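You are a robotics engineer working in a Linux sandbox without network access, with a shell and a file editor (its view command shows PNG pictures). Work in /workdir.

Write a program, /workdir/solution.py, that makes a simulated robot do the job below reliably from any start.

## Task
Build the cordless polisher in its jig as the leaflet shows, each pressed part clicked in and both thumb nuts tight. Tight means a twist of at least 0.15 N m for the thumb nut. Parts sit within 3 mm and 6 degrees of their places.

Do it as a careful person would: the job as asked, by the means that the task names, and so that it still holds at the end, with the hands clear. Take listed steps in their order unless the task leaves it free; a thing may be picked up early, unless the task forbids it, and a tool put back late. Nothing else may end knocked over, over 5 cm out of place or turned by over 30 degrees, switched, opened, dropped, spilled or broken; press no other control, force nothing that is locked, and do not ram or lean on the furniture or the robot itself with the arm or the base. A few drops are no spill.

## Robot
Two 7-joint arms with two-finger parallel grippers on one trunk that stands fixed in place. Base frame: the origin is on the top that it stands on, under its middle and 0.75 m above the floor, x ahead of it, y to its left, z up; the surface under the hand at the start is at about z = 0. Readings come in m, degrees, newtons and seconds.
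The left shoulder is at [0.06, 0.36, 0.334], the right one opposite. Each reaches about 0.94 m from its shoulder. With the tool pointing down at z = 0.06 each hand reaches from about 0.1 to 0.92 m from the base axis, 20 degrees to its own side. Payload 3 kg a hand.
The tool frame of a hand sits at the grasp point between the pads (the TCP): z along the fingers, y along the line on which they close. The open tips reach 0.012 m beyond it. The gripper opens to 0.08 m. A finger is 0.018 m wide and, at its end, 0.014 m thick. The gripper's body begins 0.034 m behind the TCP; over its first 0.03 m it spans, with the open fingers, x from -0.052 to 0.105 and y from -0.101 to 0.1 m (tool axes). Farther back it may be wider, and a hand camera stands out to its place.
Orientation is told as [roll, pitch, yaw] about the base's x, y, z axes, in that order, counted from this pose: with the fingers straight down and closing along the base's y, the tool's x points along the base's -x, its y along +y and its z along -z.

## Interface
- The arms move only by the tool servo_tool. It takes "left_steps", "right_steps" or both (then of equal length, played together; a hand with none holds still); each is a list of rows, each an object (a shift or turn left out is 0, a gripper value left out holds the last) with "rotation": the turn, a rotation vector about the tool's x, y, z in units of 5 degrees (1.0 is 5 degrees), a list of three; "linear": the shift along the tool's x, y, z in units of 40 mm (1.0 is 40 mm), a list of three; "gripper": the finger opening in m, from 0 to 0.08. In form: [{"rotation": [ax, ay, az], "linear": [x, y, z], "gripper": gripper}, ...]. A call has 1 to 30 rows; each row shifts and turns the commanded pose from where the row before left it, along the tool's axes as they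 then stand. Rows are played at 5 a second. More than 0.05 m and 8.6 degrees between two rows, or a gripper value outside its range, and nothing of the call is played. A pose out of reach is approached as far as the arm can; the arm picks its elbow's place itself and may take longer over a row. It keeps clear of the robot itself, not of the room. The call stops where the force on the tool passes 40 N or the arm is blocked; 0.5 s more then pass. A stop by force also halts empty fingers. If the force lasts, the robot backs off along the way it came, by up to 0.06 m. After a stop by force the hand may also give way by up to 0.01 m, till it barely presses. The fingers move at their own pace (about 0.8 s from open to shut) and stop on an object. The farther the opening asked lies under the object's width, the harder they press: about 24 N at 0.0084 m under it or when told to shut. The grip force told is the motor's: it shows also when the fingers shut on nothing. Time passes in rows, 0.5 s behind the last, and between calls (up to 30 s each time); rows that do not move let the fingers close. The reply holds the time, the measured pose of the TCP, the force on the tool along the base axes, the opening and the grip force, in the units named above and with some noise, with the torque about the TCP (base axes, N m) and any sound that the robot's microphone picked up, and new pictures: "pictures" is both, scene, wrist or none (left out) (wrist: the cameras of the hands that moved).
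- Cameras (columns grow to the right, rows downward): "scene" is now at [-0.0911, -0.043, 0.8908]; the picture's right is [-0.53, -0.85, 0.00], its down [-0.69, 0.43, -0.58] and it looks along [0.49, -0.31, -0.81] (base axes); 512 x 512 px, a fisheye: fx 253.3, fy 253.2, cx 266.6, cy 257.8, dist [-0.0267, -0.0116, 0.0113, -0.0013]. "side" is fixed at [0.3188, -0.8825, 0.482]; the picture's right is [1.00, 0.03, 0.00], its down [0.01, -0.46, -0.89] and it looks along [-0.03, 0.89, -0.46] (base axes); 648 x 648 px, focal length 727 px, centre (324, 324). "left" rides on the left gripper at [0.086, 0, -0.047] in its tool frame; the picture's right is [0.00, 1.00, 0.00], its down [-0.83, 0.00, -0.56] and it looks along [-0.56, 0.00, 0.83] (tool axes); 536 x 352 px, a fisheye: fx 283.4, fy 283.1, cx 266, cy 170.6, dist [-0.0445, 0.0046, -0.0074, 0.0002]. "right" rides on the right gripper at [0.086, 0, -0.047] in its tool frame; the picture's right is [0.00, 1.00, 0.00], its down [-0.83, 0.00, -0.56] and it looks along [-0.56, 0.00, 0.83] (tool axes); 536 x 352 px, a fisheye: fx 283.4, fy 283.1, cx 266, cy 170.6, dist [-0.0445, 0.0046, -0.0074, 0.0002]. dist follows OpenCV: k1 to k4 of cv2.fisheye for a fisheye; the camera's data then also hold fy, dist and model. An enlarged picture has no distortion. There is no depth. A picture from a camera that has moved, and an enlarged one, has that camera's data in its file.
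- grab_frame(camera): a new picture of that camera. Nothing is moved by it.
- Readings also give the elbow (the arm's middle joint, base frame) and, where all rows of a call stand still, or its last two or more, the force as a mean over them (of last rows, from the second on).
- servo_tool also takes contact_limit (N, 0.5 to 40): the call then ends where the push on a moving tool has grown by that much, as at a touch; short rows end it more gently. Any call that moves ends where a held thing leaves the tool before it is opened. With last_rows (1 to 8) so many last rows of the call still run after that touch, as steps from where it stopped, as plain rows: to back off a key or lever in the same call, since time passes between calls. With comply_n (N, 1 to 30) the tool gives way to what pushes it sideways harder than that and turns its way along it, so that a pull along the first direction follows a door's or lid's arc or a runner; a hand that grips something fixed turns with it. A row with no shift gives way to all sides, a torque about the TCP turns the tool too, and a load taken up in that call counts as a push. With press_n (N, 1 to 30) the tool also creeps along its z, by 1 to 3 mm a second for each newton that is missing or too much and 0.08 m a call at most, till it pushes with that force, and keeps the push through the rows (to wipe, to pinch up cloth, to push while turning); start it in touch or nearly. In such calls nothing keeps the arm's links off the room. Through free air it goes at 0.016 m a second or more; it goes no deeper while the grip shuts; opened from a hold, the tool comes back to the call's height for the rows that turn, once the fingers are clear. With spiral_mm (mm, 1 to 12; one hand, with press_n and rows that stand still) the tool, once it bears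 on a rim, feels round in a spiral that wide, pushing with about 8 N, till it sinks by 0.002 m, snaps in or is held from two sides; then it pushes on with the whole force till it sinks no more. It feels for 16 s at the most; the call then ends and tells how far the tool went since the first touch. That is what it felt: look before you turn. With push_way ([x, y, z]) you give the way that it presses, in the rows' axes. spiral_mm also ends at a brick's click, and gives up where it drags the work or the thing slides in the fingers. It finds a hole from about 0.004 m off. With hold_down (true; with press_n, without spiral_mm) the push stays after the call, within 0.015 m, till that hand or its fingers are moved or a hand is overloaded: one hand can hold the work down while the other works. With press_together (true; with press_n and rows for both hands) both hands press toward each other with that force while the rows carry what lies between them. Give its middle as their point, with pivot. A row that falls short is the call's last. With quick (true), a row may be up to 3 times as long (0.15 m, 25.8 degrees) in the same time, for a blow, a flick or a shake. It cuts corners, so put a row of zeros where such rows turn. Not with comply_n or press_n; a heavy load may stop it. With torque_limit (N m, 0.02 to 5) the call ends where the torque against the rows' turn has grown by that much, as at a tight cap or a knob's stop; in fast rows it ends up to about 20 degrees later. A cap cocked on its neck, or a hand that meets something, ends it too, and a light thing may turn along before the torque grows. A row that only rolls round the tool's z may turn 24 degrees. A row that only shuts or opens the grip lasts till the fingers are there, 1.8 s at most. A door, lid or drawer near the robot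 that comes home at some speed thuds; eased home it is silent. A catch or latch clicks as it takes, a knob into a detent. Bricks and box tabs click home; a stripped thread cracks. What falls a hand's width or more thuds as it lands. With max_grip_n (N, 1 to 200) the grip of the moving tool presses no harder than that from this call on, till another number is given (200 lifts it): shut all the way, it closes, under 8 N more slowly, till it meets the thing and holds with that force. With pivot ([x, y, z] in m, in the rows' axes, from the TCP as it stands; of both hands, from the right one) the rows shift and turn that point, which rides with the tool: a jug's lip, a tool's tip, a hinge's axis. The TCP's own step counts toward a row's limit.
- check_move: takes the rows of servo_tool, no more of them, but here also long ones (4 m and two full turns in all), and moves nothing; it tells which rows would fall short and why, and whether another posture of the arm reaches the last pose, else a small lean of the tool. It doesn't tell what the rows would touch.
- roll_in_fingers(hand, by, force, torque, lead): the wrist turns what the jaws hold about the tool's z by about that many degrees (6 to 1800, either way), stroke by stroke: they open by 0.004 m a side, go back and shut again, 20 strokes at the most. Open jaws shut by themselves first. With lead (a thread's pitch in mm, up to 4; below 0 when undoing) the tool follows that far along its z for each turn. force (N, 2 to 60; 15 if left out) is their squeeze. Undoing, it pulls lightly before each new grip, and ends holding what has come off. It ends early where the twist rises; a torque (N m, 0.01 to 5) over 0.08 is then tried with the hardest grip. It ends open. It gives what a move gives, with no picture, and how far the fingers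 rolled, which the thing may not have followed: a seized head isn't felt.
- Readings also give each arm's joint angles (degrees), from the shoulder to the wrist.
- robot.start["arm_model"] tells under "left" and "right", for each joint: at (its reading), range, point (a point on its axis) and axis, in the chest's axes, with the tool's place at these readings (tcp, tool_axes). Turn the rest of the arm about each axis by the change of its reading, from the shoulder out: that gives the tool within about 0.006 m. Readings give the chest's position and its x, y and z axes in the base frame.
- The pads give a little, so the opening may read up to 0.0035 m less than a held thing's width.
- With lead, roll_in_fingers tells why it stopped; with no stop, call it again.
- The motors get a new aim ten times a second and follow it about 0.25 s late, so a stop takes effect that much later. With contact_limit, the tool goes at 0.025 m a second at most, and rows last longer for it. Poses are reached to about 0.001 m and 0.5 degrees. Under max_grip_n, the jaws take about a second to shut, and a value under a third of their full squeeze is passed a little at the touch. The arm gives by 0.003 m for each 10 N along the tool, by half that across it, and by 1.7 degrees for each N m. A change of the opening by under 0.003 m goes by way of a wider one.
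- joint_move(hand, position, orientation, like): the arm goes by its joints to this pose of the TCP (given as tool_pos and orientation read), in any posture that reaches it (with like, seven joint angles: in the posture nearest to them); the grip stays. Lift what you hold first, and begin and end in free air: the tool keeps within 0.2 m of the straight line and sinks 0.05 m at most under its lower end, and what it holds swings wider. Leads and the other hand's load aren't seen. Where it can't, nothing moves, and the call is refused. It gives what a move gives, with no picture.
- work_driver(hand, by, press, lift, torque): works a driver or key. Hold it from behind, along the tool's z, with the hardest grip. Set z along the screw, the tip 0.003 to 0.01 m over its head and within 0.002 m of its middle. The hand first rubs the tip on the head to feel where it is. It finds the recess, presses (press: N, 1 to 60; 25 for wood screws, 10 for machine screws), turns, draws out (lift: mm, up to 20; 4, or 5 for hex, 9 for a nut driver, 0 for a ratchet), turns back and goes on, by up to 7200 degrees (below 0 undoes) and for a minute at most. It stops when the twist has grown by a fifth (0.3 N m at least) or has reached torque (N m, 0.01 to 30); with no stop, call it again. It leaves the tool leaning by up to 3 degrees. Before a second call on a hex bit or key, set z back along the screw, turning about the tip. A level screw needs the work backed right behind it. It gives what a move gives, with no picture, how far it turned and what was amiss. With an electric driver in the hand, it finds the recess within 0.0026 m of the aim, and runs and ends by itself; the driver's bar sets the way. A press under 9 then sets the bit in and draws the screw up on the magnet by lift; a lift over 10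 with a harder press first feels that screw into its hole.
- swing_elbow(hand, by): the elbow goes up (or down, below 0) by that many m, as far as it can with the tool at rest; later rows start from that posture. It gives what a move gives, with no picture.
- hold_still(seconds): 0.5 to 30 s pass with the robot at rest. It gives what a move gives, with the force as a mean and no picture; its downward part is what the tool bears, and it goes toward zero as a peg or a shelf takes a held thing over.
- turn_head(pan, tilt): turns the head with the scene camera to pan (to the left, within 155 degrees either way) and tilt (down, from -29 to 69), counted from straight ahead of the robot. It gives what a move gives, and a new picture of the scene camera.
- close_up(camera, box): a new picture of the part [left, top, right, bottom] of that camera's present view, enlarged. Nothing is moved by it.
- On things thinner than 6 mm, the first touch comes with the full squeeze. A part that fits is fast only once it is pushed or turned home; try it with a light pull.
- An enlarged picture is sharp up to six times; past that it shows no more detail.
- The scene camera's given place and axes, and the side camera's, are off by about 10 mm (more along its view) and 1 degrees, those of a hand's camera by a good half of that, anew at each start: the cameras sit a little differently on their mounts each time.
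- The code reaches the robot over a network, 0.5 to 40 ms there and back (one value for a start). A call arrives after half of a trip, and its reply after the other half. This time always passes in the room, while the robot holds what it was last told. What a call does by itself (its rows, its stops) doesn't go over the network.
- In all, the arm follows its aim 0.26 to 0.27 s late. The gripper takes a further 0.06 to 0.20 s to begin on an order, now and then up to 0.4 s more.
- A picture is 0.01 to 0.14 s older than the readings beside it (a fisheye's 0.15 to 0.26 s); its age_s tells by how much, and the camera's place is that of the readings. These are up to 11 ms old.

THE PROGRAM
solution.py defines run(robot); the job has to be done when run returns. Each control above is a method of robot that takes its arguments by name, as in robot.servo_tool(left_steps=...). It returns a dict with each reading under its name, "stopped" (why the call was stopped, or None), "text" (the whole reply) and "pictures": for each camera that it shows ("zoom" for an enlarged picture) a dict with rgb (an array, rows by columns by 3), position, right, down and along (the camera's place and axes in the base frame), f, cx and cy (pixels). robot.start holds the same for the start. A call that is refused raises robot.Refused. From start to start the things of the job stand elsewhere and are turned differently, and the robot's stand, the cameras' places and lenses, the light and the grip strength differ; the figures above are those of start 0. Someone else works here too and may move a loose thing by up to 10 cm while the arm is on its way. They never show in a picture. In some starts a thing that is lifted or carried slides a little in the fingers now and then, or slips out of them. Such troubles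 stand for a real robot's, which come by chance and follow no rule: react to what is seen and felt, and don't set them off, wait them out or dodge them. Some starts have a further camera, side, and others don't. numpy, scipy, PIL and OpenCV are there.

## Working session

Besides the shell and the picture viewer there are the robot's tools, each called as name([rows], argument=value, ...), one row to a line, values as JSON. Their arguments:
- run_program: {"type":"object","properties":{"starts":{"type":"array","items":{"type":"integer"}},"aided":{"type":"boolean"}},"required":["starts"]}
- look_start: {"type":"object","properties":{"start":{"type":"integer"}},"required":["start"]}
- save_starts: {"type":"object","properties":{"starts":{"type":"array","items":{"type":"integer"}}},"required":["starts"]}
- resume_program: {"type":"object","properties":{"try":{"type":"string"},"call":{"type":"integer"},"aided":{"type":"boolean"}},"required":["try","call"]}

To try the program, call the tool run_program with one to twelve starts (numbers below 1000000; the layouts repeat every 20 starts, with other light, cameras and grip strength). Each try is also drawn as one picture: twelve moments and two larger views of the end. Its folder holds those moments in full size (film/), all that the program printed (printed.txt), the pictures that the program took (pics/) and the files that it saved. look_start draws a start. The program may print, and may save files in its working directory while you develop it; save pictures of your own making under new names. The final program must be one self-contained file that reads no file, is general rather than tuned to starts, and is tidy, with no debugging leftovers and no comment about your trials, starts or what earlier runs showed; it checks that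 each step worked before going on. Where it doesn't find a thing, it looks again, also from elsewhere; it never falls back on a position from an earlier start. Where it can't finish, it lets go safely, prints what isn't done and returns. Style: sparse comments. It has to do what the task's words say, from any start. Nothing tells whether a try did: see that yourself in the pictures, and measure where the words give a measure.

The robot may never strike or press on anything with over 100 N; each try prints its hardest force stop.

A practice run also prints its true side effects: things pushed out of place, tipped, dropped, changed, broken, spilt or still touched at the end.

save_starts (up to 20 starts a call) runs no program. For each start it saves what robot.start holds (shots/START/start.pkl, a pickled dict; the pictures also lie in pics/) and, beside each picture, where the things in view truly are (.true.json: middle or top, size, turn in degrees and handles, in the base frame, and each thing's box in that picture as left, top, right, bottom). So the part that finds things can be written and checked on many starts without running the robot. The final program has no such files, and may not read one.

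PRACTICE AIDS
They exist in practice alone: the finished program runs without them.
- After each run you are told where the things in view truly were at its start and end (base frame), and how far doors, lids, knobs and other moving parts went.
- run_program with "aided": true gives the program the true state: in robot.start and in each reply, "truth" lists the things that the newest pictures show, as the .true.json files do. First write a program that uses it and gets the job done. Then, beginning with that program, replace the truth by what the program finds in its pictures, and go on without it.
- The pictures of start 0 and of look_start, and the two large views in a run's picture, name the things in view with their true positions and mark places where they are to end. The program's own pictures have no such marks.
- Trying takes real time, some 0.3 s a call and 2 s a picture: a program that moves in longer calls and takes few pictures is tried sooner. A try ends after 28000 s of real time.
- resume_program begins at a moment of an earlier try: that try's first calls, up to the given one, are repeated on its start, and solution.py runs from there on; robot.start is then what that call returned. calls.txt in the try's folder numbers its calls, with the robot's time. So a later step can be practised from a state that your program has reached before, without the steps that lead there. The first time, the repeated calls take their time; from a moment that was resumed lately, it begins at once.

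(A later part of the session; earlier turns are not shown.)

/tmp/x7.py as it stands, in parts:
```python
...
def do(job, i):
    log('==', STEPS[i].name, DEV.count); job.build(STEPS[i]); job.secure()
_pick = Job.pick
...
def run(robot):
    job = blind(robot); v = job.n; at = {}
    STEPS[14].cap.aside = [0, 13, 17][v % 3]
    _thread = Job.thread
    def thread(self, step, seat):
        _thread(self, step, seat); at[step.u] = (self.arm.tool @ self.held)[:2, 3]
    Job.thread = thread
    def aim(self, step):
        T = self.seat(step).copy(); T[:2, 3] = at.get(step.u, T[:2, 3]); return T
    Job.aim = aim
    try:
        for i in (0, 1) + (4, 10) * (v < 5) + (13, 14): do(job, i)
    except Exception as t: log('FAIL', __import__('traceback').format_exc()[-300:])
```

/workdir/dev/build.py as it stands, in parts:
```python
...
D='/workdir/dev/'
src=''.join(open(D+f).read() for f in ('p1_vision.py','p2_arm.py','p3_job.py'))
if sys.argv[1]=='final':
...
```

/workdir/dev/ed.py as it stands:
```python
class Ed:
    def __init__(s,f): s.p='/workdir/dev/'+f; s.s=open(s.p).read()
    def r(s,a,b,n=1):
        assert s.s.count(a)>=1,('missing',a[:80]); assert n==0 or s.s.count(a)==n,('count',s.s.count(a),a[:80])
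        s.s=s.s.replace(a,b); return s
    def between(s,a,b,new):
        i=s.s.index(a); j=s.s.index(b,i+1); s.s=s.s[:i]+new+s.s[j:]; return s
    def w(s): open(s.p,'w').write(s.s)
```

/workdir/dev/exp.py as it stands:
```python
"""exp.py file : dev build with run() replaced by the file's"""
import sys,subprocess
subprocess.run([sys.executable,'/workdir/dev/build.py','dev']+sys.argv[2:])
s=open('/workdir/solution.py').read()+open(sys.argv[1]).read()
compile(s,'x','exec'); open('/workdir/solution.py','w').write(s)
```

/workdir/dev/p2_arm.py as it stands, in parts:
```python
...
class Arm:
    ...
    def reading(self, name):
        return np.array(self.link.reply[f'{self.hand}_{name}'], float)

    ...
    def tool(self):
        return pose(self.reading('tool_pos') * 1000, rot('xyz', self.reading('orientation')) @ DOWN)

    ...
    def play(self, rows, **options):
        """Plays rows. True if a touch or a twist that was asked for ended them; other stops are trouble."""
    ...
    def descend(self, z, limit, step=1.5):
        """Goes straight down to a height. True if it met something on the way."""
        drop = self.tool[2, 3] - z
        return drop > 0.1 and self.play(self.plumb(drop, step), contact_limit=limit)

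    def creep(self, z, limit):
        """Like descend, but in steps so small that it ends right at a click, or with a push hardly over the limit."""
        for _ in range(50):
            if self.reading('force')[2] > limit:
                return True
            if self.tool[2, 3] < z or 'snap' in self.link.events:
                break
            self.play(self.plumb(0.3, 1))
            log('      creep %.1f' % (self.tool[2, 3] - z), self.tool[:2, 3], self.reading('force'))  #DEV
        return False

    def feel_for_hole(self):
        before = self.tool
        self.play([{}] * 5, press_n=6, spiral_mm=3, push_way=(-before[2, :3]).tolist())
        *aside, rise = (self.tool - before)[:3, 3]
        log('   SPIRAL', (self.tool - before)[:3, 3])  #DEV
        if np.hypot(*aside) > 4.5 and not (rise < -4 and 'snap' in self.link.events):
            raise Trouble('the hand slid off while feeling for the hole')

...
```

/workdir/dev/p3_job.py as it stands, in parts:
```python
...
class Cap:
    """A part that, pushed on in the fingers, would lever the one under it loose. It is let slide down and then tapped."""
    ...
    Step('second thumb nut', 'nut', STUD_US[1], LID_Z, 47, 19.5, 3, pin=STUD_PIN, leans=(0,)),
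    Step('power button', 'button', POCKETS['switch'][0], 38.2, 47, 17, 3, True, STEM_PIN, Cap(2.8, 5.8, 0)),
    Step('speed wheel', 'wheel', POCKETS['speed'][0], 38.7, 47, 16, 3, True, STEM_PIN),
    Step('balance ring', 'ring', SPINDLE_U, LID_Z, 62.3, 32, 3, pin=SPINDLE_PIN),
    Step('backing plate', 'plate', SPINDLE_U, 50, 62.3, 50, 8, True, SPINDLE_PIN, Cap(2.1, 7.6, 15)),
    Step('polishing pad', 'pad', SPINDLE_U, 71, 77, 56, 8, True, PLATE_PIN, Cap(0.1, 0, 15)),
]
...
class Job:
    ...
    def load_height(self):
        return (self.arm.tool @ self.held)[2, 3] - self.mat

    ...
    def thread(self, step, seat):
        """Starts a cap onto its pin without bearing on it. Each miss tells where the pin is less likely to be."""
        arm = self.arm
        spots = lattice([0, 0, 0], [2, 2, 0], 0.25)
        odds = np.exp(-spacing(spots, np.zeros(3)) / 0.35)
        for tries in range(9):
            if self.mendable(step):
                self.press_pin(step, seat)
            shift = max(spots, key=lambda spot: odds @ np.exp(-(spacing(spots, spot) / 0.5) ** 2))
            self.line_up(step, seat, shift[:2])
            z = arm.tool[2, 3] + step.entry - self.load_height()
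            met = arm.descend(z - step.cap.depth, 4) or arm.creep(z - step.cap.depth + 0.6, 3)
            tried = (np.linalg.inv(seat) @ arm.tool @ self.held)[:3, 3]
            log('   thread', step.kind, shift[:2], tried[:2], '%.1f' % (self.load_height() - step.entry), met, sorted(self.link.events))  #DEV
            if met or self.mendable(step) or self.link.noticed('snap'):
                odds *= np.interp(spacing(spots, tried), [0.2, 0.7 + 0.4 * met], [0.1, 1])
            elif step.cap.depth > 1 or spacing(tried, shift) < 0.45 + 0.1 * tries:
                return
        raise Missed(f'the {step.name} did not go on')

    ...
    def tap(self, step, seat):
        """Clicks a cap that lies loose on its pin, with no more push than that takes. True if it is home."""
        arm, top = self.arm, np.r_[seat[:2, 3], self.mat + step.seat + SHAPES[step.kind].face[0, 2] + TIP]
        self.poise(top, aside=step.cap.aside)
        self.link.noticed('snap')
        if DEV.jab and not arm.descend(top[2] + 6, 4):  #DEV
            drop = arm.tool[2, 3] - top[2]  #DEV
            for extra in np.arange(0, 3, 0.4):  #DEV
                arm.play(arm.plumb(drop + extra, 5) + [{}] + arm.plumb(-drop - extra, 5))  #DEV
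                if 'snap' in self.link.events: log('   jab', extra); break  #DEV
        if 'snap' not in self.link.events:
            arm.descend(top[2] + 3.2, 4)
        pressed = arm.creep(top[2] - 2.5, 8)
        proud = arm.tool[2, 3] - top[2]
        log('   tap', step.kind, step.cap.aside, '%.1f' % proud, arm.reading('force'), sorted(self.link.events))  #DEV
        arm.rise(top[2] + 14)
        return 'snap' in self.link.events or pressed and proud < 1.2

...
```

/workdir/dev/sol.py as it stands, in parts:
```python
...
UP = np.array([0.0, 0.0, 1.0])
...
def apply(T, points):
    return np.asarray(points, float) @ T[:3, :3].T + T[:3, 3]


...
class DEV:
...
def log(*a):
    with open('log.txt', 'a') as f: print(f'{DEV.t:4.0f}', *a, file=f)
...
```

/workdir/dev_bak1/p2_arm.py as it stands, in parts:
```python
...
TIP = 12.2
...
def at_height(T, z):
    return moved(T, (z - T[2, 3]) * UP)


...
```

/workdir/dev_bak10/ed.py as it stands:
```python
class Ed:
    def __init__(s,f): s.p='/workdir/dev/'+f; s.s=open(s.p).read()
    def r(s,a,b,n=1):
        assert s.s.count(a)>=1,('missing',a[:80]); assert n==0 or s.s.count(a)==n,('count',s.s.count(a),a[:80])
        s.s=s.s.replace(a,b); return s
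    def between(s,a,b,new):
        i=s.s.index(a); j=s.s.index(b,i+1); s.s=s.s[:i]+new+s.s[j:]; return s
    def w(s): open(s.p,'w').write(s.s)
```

run_program(starts=[1,5], aided=true)

```text
start 1: the program ran to its end; ended at 98 s after 90 calls; force stops 0; side effects: none; picture: runs/052_start1/film.png
truly, at the start (base frame, m): ball bearing middle [0.307, 0.155, 0.012], turned -90.0 degrees; spindle bush middle [0.227, 0.215, 0.012], turned -90.0 degrees; motor middle [0.227, 0.285, 0.017], turned -90.0 degrees; battery pack middle [0.302, 0.355, 0.016], turned -90.0 degrees; top shell middle [0.316, -0.327, 0.018], turned -90.0 degrees; balance ring middle [0.227, 0.355, 0.012], turned -90.0 degrees; geared spindle middle [0.232, 0.155, 0.035], turned -90.0 degrees; speed control middle [0.307, 0.215, 0.028], turned -90.0 degrees; switch middle [0.307, 0.27, 0.028], turned -90.0 degrees; thumb nut middle [0.227, -0.21, 0.012], turned -90.0 degrees; thumb nut middle [0.227, -0.265, 0.012], turned -90.0 degrees; speed wheel middle [0.209, 0.06, 0.012], turned -90.0 degrees; power button middle [0.209, -0.12, 0.012], turned -90.0 degrees; backing plate middle [0.23, -0.345, 0.02], turned -90.0 degrees; polishing pad middle [0.23, -0.43, 0.017], turned -90.0 degrees; white helmet right vent slider middle [0.702, -0.182, 0.246], slid to -0.0 (shut 0.0, open 0.009)
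truly, at the end (base frame, m): ball bearing middle [0.307, 0.155, 0.012], turned -90.0 degrees; spindle bush middle [0.227, 0.215, 0.012], turned -90.0 degrees; motor middle [0.227, 0.285, 0.017], turned -90.0 degrees; battery pack middle [0.302, 0.355, 0.016], turned -90.0 degrees; top shell middle [0.316, -0.327, 0.018], turned -90.0 degrees; balance ring middle [0.227, 0.355, 0.012], turned -90.0 degrees; geared spindle middle [0.232, 0.155, 0.035], turned -90.0 degrees; speed control middle [0.307, 0.215, 0.028], turned -90.0 degrees; switch middle [0.307, 0.27, 0.028], turned -90.0 degrees; thumb nut middle [0.227, -0.21, 0.012], turned -90.0 degrees; thumb nut middle [0.227, -0.265, 0.012], turned -90.0 degrees; speed wheel middle [0.209, 0.06, 0.012], turned -90.0 degrees; power button middle [0.209, -0.12, 0.012], turned -90.0 degrees; backing plate middle [0.23, -0.345, 0.02], turned -90.0 degrees; polishing pad middle [0.23, -0.43, 0.017], turned -90.0 degrees; polisher housing middle [0.272, -0.03, 0.03], turned -90.0 degrees
truly, parts that move: white helmet right vent slider slides from 0 (shut) to 9 (open) mm: -0 at the start, -0 to -0 on the way, -0 at the end; red helmet visor turns from 0 (shut) to 75 (open) degrees: 39.6 at the start, 39.6 to 39.6 on the way, 39.6 at the end

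start 5: the program ran to its end; ended at 96 s after 90 calls; force stops 0; side effects: none; picture: runs/052_start5/film.png
truly, at the start (base frame, m): ball bearing middle [0.307, 0.155, 0.012], turned -90.0 degrees; spindle bush middle [0.227, 0.215, 0.012], turned -90.0 degrees; motor middle [0.227, 0.285, 0.017], turned -90.0 degrees; battery pack middle [0.302, 0.355, 0.016], turned -90.0 degrees; top shell middle [0.316, -0.327, 0.018], turned -90.0 degrees; balance ring middle [0.227, 0.355, 0.012], turned -90.0 degrees; geared spindle middle [0.232, 0.155, 0.035], turned -90.0 degrees; speed control middle [0.307, 0.215, 0.028], turned -90.0 degrees; switch middle [0.307, 0.27, 0.028], turned -90.0 degrees; thumb nut middle [0.227, -0.21, 0.012], turned -90.0 degrees; thumb nut middle [0.227, -0.265, 0.012], turned -90.0 degrees; speed wheel middle [0.209, 0.06, 0.012], turned -90.0 degrees; power button middle [0.209, -0.12, 0.012], turned -90.0 degrees; backing plate middle [0.23, -0.345, 0.02], turned -90.0 degrees; polishing pad middle [0.23, -0.43, 0.017], turned -90.0 degrees; red helmet right vent slider middle [0.643, 0.419, 0.207], slid to -0.0 (shut 0.0, open 0.009)
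truly, at the end (base frame, m): ball bearing middle [0.307, 0.155, 0.012], turned -90.0 degrees; spindle bush middle [0.227, 0.215, 0.012], turned -90.0 degrees; motor middle [0.227, 0.285, 0.017], turned -90.0 degrees; battery pack middle [0.302, 0.355, 0.016], turned -90.0 degrees; top shell middle [0.316, -0.327, 0.018], turned -90.0 degrees; balance ring middle [0.227, 0.355, 0.012], turned -90.0 degrees; geared spindle middle [0.232, 0.155, 0.035], turned -90.0 degrees; speed control middle [0.307, 0.215, 0.028], turned -90.0 degrees; switch middle [0.307, 0.27, 0.028], turned -90.0 degrees; thumb nut middle [0.227, -0.21, 0.012], turned -90.0 degrees; thumb nut middle [0.227, -0.265, 0.012], turned -90.0 degrees; speed wheel middle [0.209, 0.06, 0.012], turned -90.0 degrees; power button middle [0.209, -0.12, 0.012], turned -90.0 degrees; backing plate middle [0.23, -0.345, 0.02], turned -90.0 degrees; polishing pad middle [0.23, -0.43, 0.017], turned -90.0 degrees; polisher housing middle [0.272, -0.03, 0.03], turned -90.0 degrees
truly, parts that move: red helmet right vent slider slides from 0 (shut) to 9 (open) mm: -0 at the start, -0 to -0 on the way, -0 at the end; white helmet right vent slider slides from 0 (shut) to 9 (open) mm: -0 at the start, -0 to -0 on the way, -0 at the end
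```

```bash
cd /workdir; for s in 1 5; do cut -c5-150 runs/052_start$s/log.txt | grep -v settle; done
```

```text
 SET  left [272. -57.  85.] -0.8  0.4  0.8 |  0.1 -0.3  1.0 |  0.5  0.1 -0.5 |  0.4  0.1 -0.5 | -0.5  0.5  0.5
 plain  -0.7 -0.7 -4.6 | -1.2 -0.5  0.1 | -0.2  0.2 -4.6 | -0.6 -0.2  0.3
 lim    -0.8 -0.6 -4.4 | -1.0 -0.4  0.5 | -0.7 -0.5 -3.5 | -0.9 -0.3  0.5
 creep  -0.9 -0.4  0.5 | -0.9 -0.4  0.5 | -0.9 -0.4 -0.2 | -1.0 -0.3 -0.1 | -1.0 -0.3 -0.2 | -0.8 -0.6 -1.2 | -0.8 -0.5 -1.2
 SET  left [272. -57.  85.]  0.3 -0.7 -1.7 | -0.7 -0.3  0.2 |  0.1  0.6  0.3 |  0.0 -0.2 -0.1 |  0.1 -0.3  0.0
 plain   0.1 -0.2 -5.2 | -0.2  0.0 -0.5 |  0.0 -0.3 -4.9 | -0.1 -0.1 -0.5
 lim     0.2 -0.3 -5.3 | -0.3 -0.1 -0.4 | -0.1 -0.4 -4.8 |  0.0 -0.2  0.1
 creep   0.0 -0.3  0.1 |  0.1 -0.2 -0.8 |  0.1 -0.1 -0.8 |  0.1 -0.1 -0.8 |  0.1 -0.1 -0.8 |  0.0 -0.4 -2.1 | -0.1 -0.3 -2.0
 SET  left [272.  80.  95.]  0.4  1.3 -2.6 |  0.3 -1.2  0.3 | -0.1  0.5  0.6 | -0.2  0.8 -0.5 |  0.3 -0.5 -0.4
 plain   0.3 -0.8 -4.7 |  0.2 -0.3 -0.5 |  0.2 -0.5 -5.2 |  0.2 -0.4 -0.3
 lim     0.4 -0.5 -4.4 |  0.4 -0.5  0.1 |  0.5 -0.8 -4.5 |  0.4 -0.6  0.4
 creep   0.5 -0.8  0.4 |  0.5 -0.8  0.4 |  0.4 -0.8 -0.7 |  0.4 -0.8 -0.6 |  0.4 -0.8 -0.6 |  0.5 -0.8 -1.0 |  0.3 -0.9 -1.6
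 SET  left [272.  80.  95.]  1.2 -1.0 -3.3 | -0.3  0.7  0.1 | -0.3  0.3  0.1 |  0.8 -0.5  0.2 | -0.5  0.3  0.1
 plain  -0.3 -0.2 -4.5 | -0.4  0.3  0.1 | -0.3 -0.3 -5.2 | -0.4  0.1 -0.4
 lim    -0.2 -0.2 -4.4 | -0.5  0.1  0.2 |  0.0 -0.2 -4.0 | -0.3  0.0  0.2
 creep  -0.2 -0.2  0.2 | -0.2 -0.2  0.2 | -0.2  0.1 -1.0 | -0.2  0.1 -0.8 | -0.2  0.0 -0.9 | -0.2  0.1 -0.9 | -0.1  0.2 -2.0
 press  0.2 -0.1 -0.3 t: 97.7
_tool_pos: [0.2726, 0.0797, 0.2217]
_orientation: [0.4, 0.1, -89.9]
_force: [0.0, -0.1, -0.1]
_moment: [0.03, 0.01, -0.01]
_finger_gap: 0.0801
_gripper_force: 0.0
_
 SET  left [272. -57.  85.] -0.7  0.9  0.5 | -0.1 -0.4 -0.6 |  0.1  0.7  0.3 | -0.1  0.4  0.4 |  0.5 -1.1 -0.7
 plain   0.5 -0.9 -5.9 |  0.2 -0.5 -0.3 |  0.5 -0.7 -5.0 |  0.3 -0.8 -0.8
 lim     0.2 -0.9 -4.9 |  0.2 -1.0  0.1 |  0.3 -0.1 -5.0 |  0.3 -0.1  0.0
 creep   0.4 -0.2 -0.1 |  0.4 -0.1 -0.1 |  0.3 -0.2 -1.1 |  0.2 -0.2 -1.0 |  0.2 -0.2 -1.0 |  0.2 -0.2 -1.0 |  0.5 -0.1 -2.2
 SET  left [272. -57.  85.]  0.7 -0.1  0.0 | -0.2 -0.3  0.0 |  0.3  0.5 -0.2 |  0.2 -0.3 -0.3 |  0.2  0.5  0.2
 plain  -0.3  0.0 -4.8 | -0.2  0.3  0.4 | -0.5 -0.5 -4.8 | -0.3  0.2  0.1
 lim    -0.4 -0.3 -4.7 | -0.3  0.2  0.6 | -0.3 -0.3 -4.8 | -0.4  0.4  0.5
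 creep  -0.4  0.2  0.5 | -0.4  0.2  0.5 | -0.4  0.3 -0.5 | -0.4  0.3 -0.4 | -0.4  0.4 -0.5 | -0.4  0.3 -0.4 | -0.3  0.2 -1.7
 SET  left [272.  80.  95.] -2.0 -0.1  0.6 |  0.0  0.1 -0.3 | -0.1  0.2  0.6 |  0.3 -1.0 -0.3 |  0.1  0.2 -0.6
 plain   0.1  0.1 -4.3 | -0.4  0.3  0.1 | -0.2  0.4 -4.6 | -0.5  0.5 -0.2
 lim    -0.2  0.2 -4.8 | -0.2  0.6  0.2 | -0.1  0.2 -4.8 | -0.3  0.9  0.2
 creep  -0.2  0.8  0.1 | -0.2  0.8  0.1 | -0.2  0.8  0.2 |  0.0  0.8 -0.9 |  0.0  0.7 -0.9 |  0.0  0.7 -0.9 | -0.2  0.7 -1.9
 SET  left [272.  80.  95.]  1.8 -0.3 -2.0 | -0.3  0.4 -0.1 | -0.2  0.4 -0.2 | -0.2 -0.6 -0.3 |  0.6  0.7  0.8
 plain   0.6  0.4 -4.0 |  0.3  0.6  0.3 |  0.5  0.3 -4.3 |  0.4  0.3  0.6
 lim     0.5  0.0 -4.5 |  0.4  0.3  0.6 |  0.4 -0.1 -3.5 |  0.0  0.1  0.5
 creep   0.1 -0.1  0.5 |  0.1  0.0  0.5 |  0.1 -0.1  0.5 |  0.5  0.2 -0.7 |  0.5  0.1 -0.5 |  0.5  0.2 -0.6 |  0.5  0.2 -0.6
 press  0.2 -0.1 -0.3 t: 96.2
_tool_pos: [0.2719, 0.0814, 0.2184]
_orientation: [0.0, -0.4, -90.1]
_force: [0.9, 0.7, 0.4]
_moment: [-0.02, -0.01, 0.0]
_finger_gap: 0.0798
_gripper_force: 0.0
_j
```

```bash
cd /workdir; cp -r dev dev_bak11; cd dev; cat > /tmp/e.py <<'E'
from ed import Ed
e = Ed('p2_arm.py')
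s = open('p2_arm.py').read()
a = s.index("    def creep(self"); b = s.index("    def feel_for_hole")
s = s[:a] + '''    def stair(self, shift):
        """A fine step. The arm heeds none under a millimetre, and it wavers least in a call that lets it comply."""
        self.play([{'linear': (shift @ self.tool[:3, :3] / 40).tolist()}], comply_n=30)

    def home_in(self, place, point=(0, 0, TIP)):
        """Brings a point of the tool to a place just under it, more exactly than settle does."""
        for tries in range(5):
            for height in (1.5, 0):
                self.stair((place + height * UP - apply(self.tool, point)) * [0.8, 0.8, 1])
            log('      home in', apply(self.tool, point) - place)  #DEV
            if abs(apply(self.tool, point) - place).max() < 0.2 + 0.05 * tries or self.reading('force')[2] > 3:
                return

    def creep(self, drops, limit):
        """Goes down stair by stair till something snaps or pops. True if it met a push over the limit."""
        for drop in drops:
            self.stair(-drop * UP)
            log('      creep', self.tool[:3, 3], self.reading('force'))  #DEV
            if self.reading('force')[2] > limit:
                return True
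            if 'snap' in self.link.events:
                break
        return False

''' + s[b:]
s = s.replace("till something snaps or pops", "till something snaps")
open('p2_arm.py', 'w').write(s)
s = open('p3_job.py').read()
s = s.replace("Cap(2.8, 5.8, 0)", "Cap(2.6, 5.8, 0)").replace("Cap(2.1, 7.6, 15)", "Cap(1.9, 7.6, 15)").replace("Cap(0.1, 0, 15)", "Cap(0.3, 0, 15)")
old = s[s.index("            z = arm.tool[2, 3] + step.entry - self.load_height()\n"):s.index("            tried = (np.linalg.inv(seat)")]
s = s.replace(old, '''            arm.home_in(apply(seat, shift + (step.entry - step.seat + 1.1) * UP), self.held[:3, 3])
            stairs = round((step.cap.depth + 1.1) / 1.4)
            met = arm.creep([(step.cap.depth + 1.1) / stairs] * stairs, 2.5)
''')
old = s[s.index("        if DEV.jab and not"):s.index("        proud = arm.tool[2, 3] - top[2]\n        log('   tap'")]
s = s.replace(old, '''        place = apply(at_height(arm.tool, top[2] + 3.5), [0, 0, TIP])
        if not arm.descend(top[2] + 6.5, 4, 4):
            arm.home_in(place)
        pressed = arm.creep((1.5, 1.4, 1.2, 1.2, 1.2), 7)
''')
open('p3_job.py', 'w').write(s)
E
PYTHONPATH=.:$PYTHONPATH python /tmp/e.py; cd ..; sed -i 's/STEPS\[14\].cap.aside = \[0, 13, 17\]\[v % 3\]/STEPS[14].cap.aside = [0, 15][v % 2]/; s/(4, 10) \* (v < 5)/(4, 10)/' /tmp/x7.py; sed -i 's/job.build(STEPS\[i\]); job.secure()/job.build(STEPS[i]); job.link.events.clear() if STEPS[i].cap else job.secure()/' /tmp/x7.py; python dev/exp.py /tmp/x7.py; sed -n '/    def thread/,/    def press_pin/p;/    def tap/,/    def tamp/p' dev/p3_job.py
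```

```text
    def thread(self, step, seat):
        """Starts a cap onto its pin without bearing on it. Each miss tells where the pin is less likely to be."""
        arm = self.arm
        spots = lattice([0, 0, 0], [2, 2, 0], 0.25)
        odds = np.exp(-spacing(spots, np.zeros(3)) / 0.35)
        for tries in range(9):
            if self.mendable(step):
                self.press_pin(step, seat)
            shift = max(spots, key=lambda spot: odds @ np.exp(-(spacing(spots, spot) / 0.5) ** 2))
            self.line_up(step, seat, shift[:2])
            arm.home_in(apply(seat, shift + (step.entry - step.seat + 1.1) * UP), self.held[:3, 3])
            stairs = round((step.cap.depth + 1.1) / 1.4)
            met = arm.creep([(step.cap.depth + 1.1) / stairs] * stairs, 2.5)
            tried = (np.linalg.inv(seat) @ arm.tool @ self.held)[:3, 3]
            log('   thread', step.kind, shift[:2], tried[:2], '%.1f' % (self.load_height() - step.entry), met, sorted(self.link.events))  #DEV
            if met or self.mendable(step) or self.link.noticed('snap'):
                odds *= np.interp(spacing(spots, tried), [0.2, 0.7 + 0.4 * met], [0.1, 1])
            elif step.cap.depth > 1 or spacing(tried, shift) < 0.45 + 0.1 * tries:
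                return
        raise Missed(f'the {step.name} did not go on')

    def press_pin(self, step, seat):
    def tap(self, step, seat):
        """Clicks a cap that lies loose on its pin, with no more push than that takes. True if it is home."""
        arm, top = self.arm, np.r_[seat[:2, 3], self.mat + step.seat + SHAPES[step.kind].face[0, 2] + TIP]
        self.poise(top, aside=step.cap.aside)
        self.link.noticed('snap')
        place = apply(at_height(arm.tool, top[2] + 3.5), [0, 0, TIP])
        if not arm.descend(top[2] + 6.5, 4, 4):
            arm.home_in(place)
        pressed = arm.creep((1.5, 1.4, 1.2, 1.2, 1.2), 7)
        proud = arm.tool[2, 3] - top[2]
        log('   tap', step.kind, step.cap.aside, '%.1f' % proud, arm.reading('force'), sorted(self.link.events))  #DEV
        arm.rise(top[2] + 14)
        return 'snap' in self.link.events or pressed and proud < 1.2

    def tamp(self, step, limits=(8, 14, 22, 8)):
```

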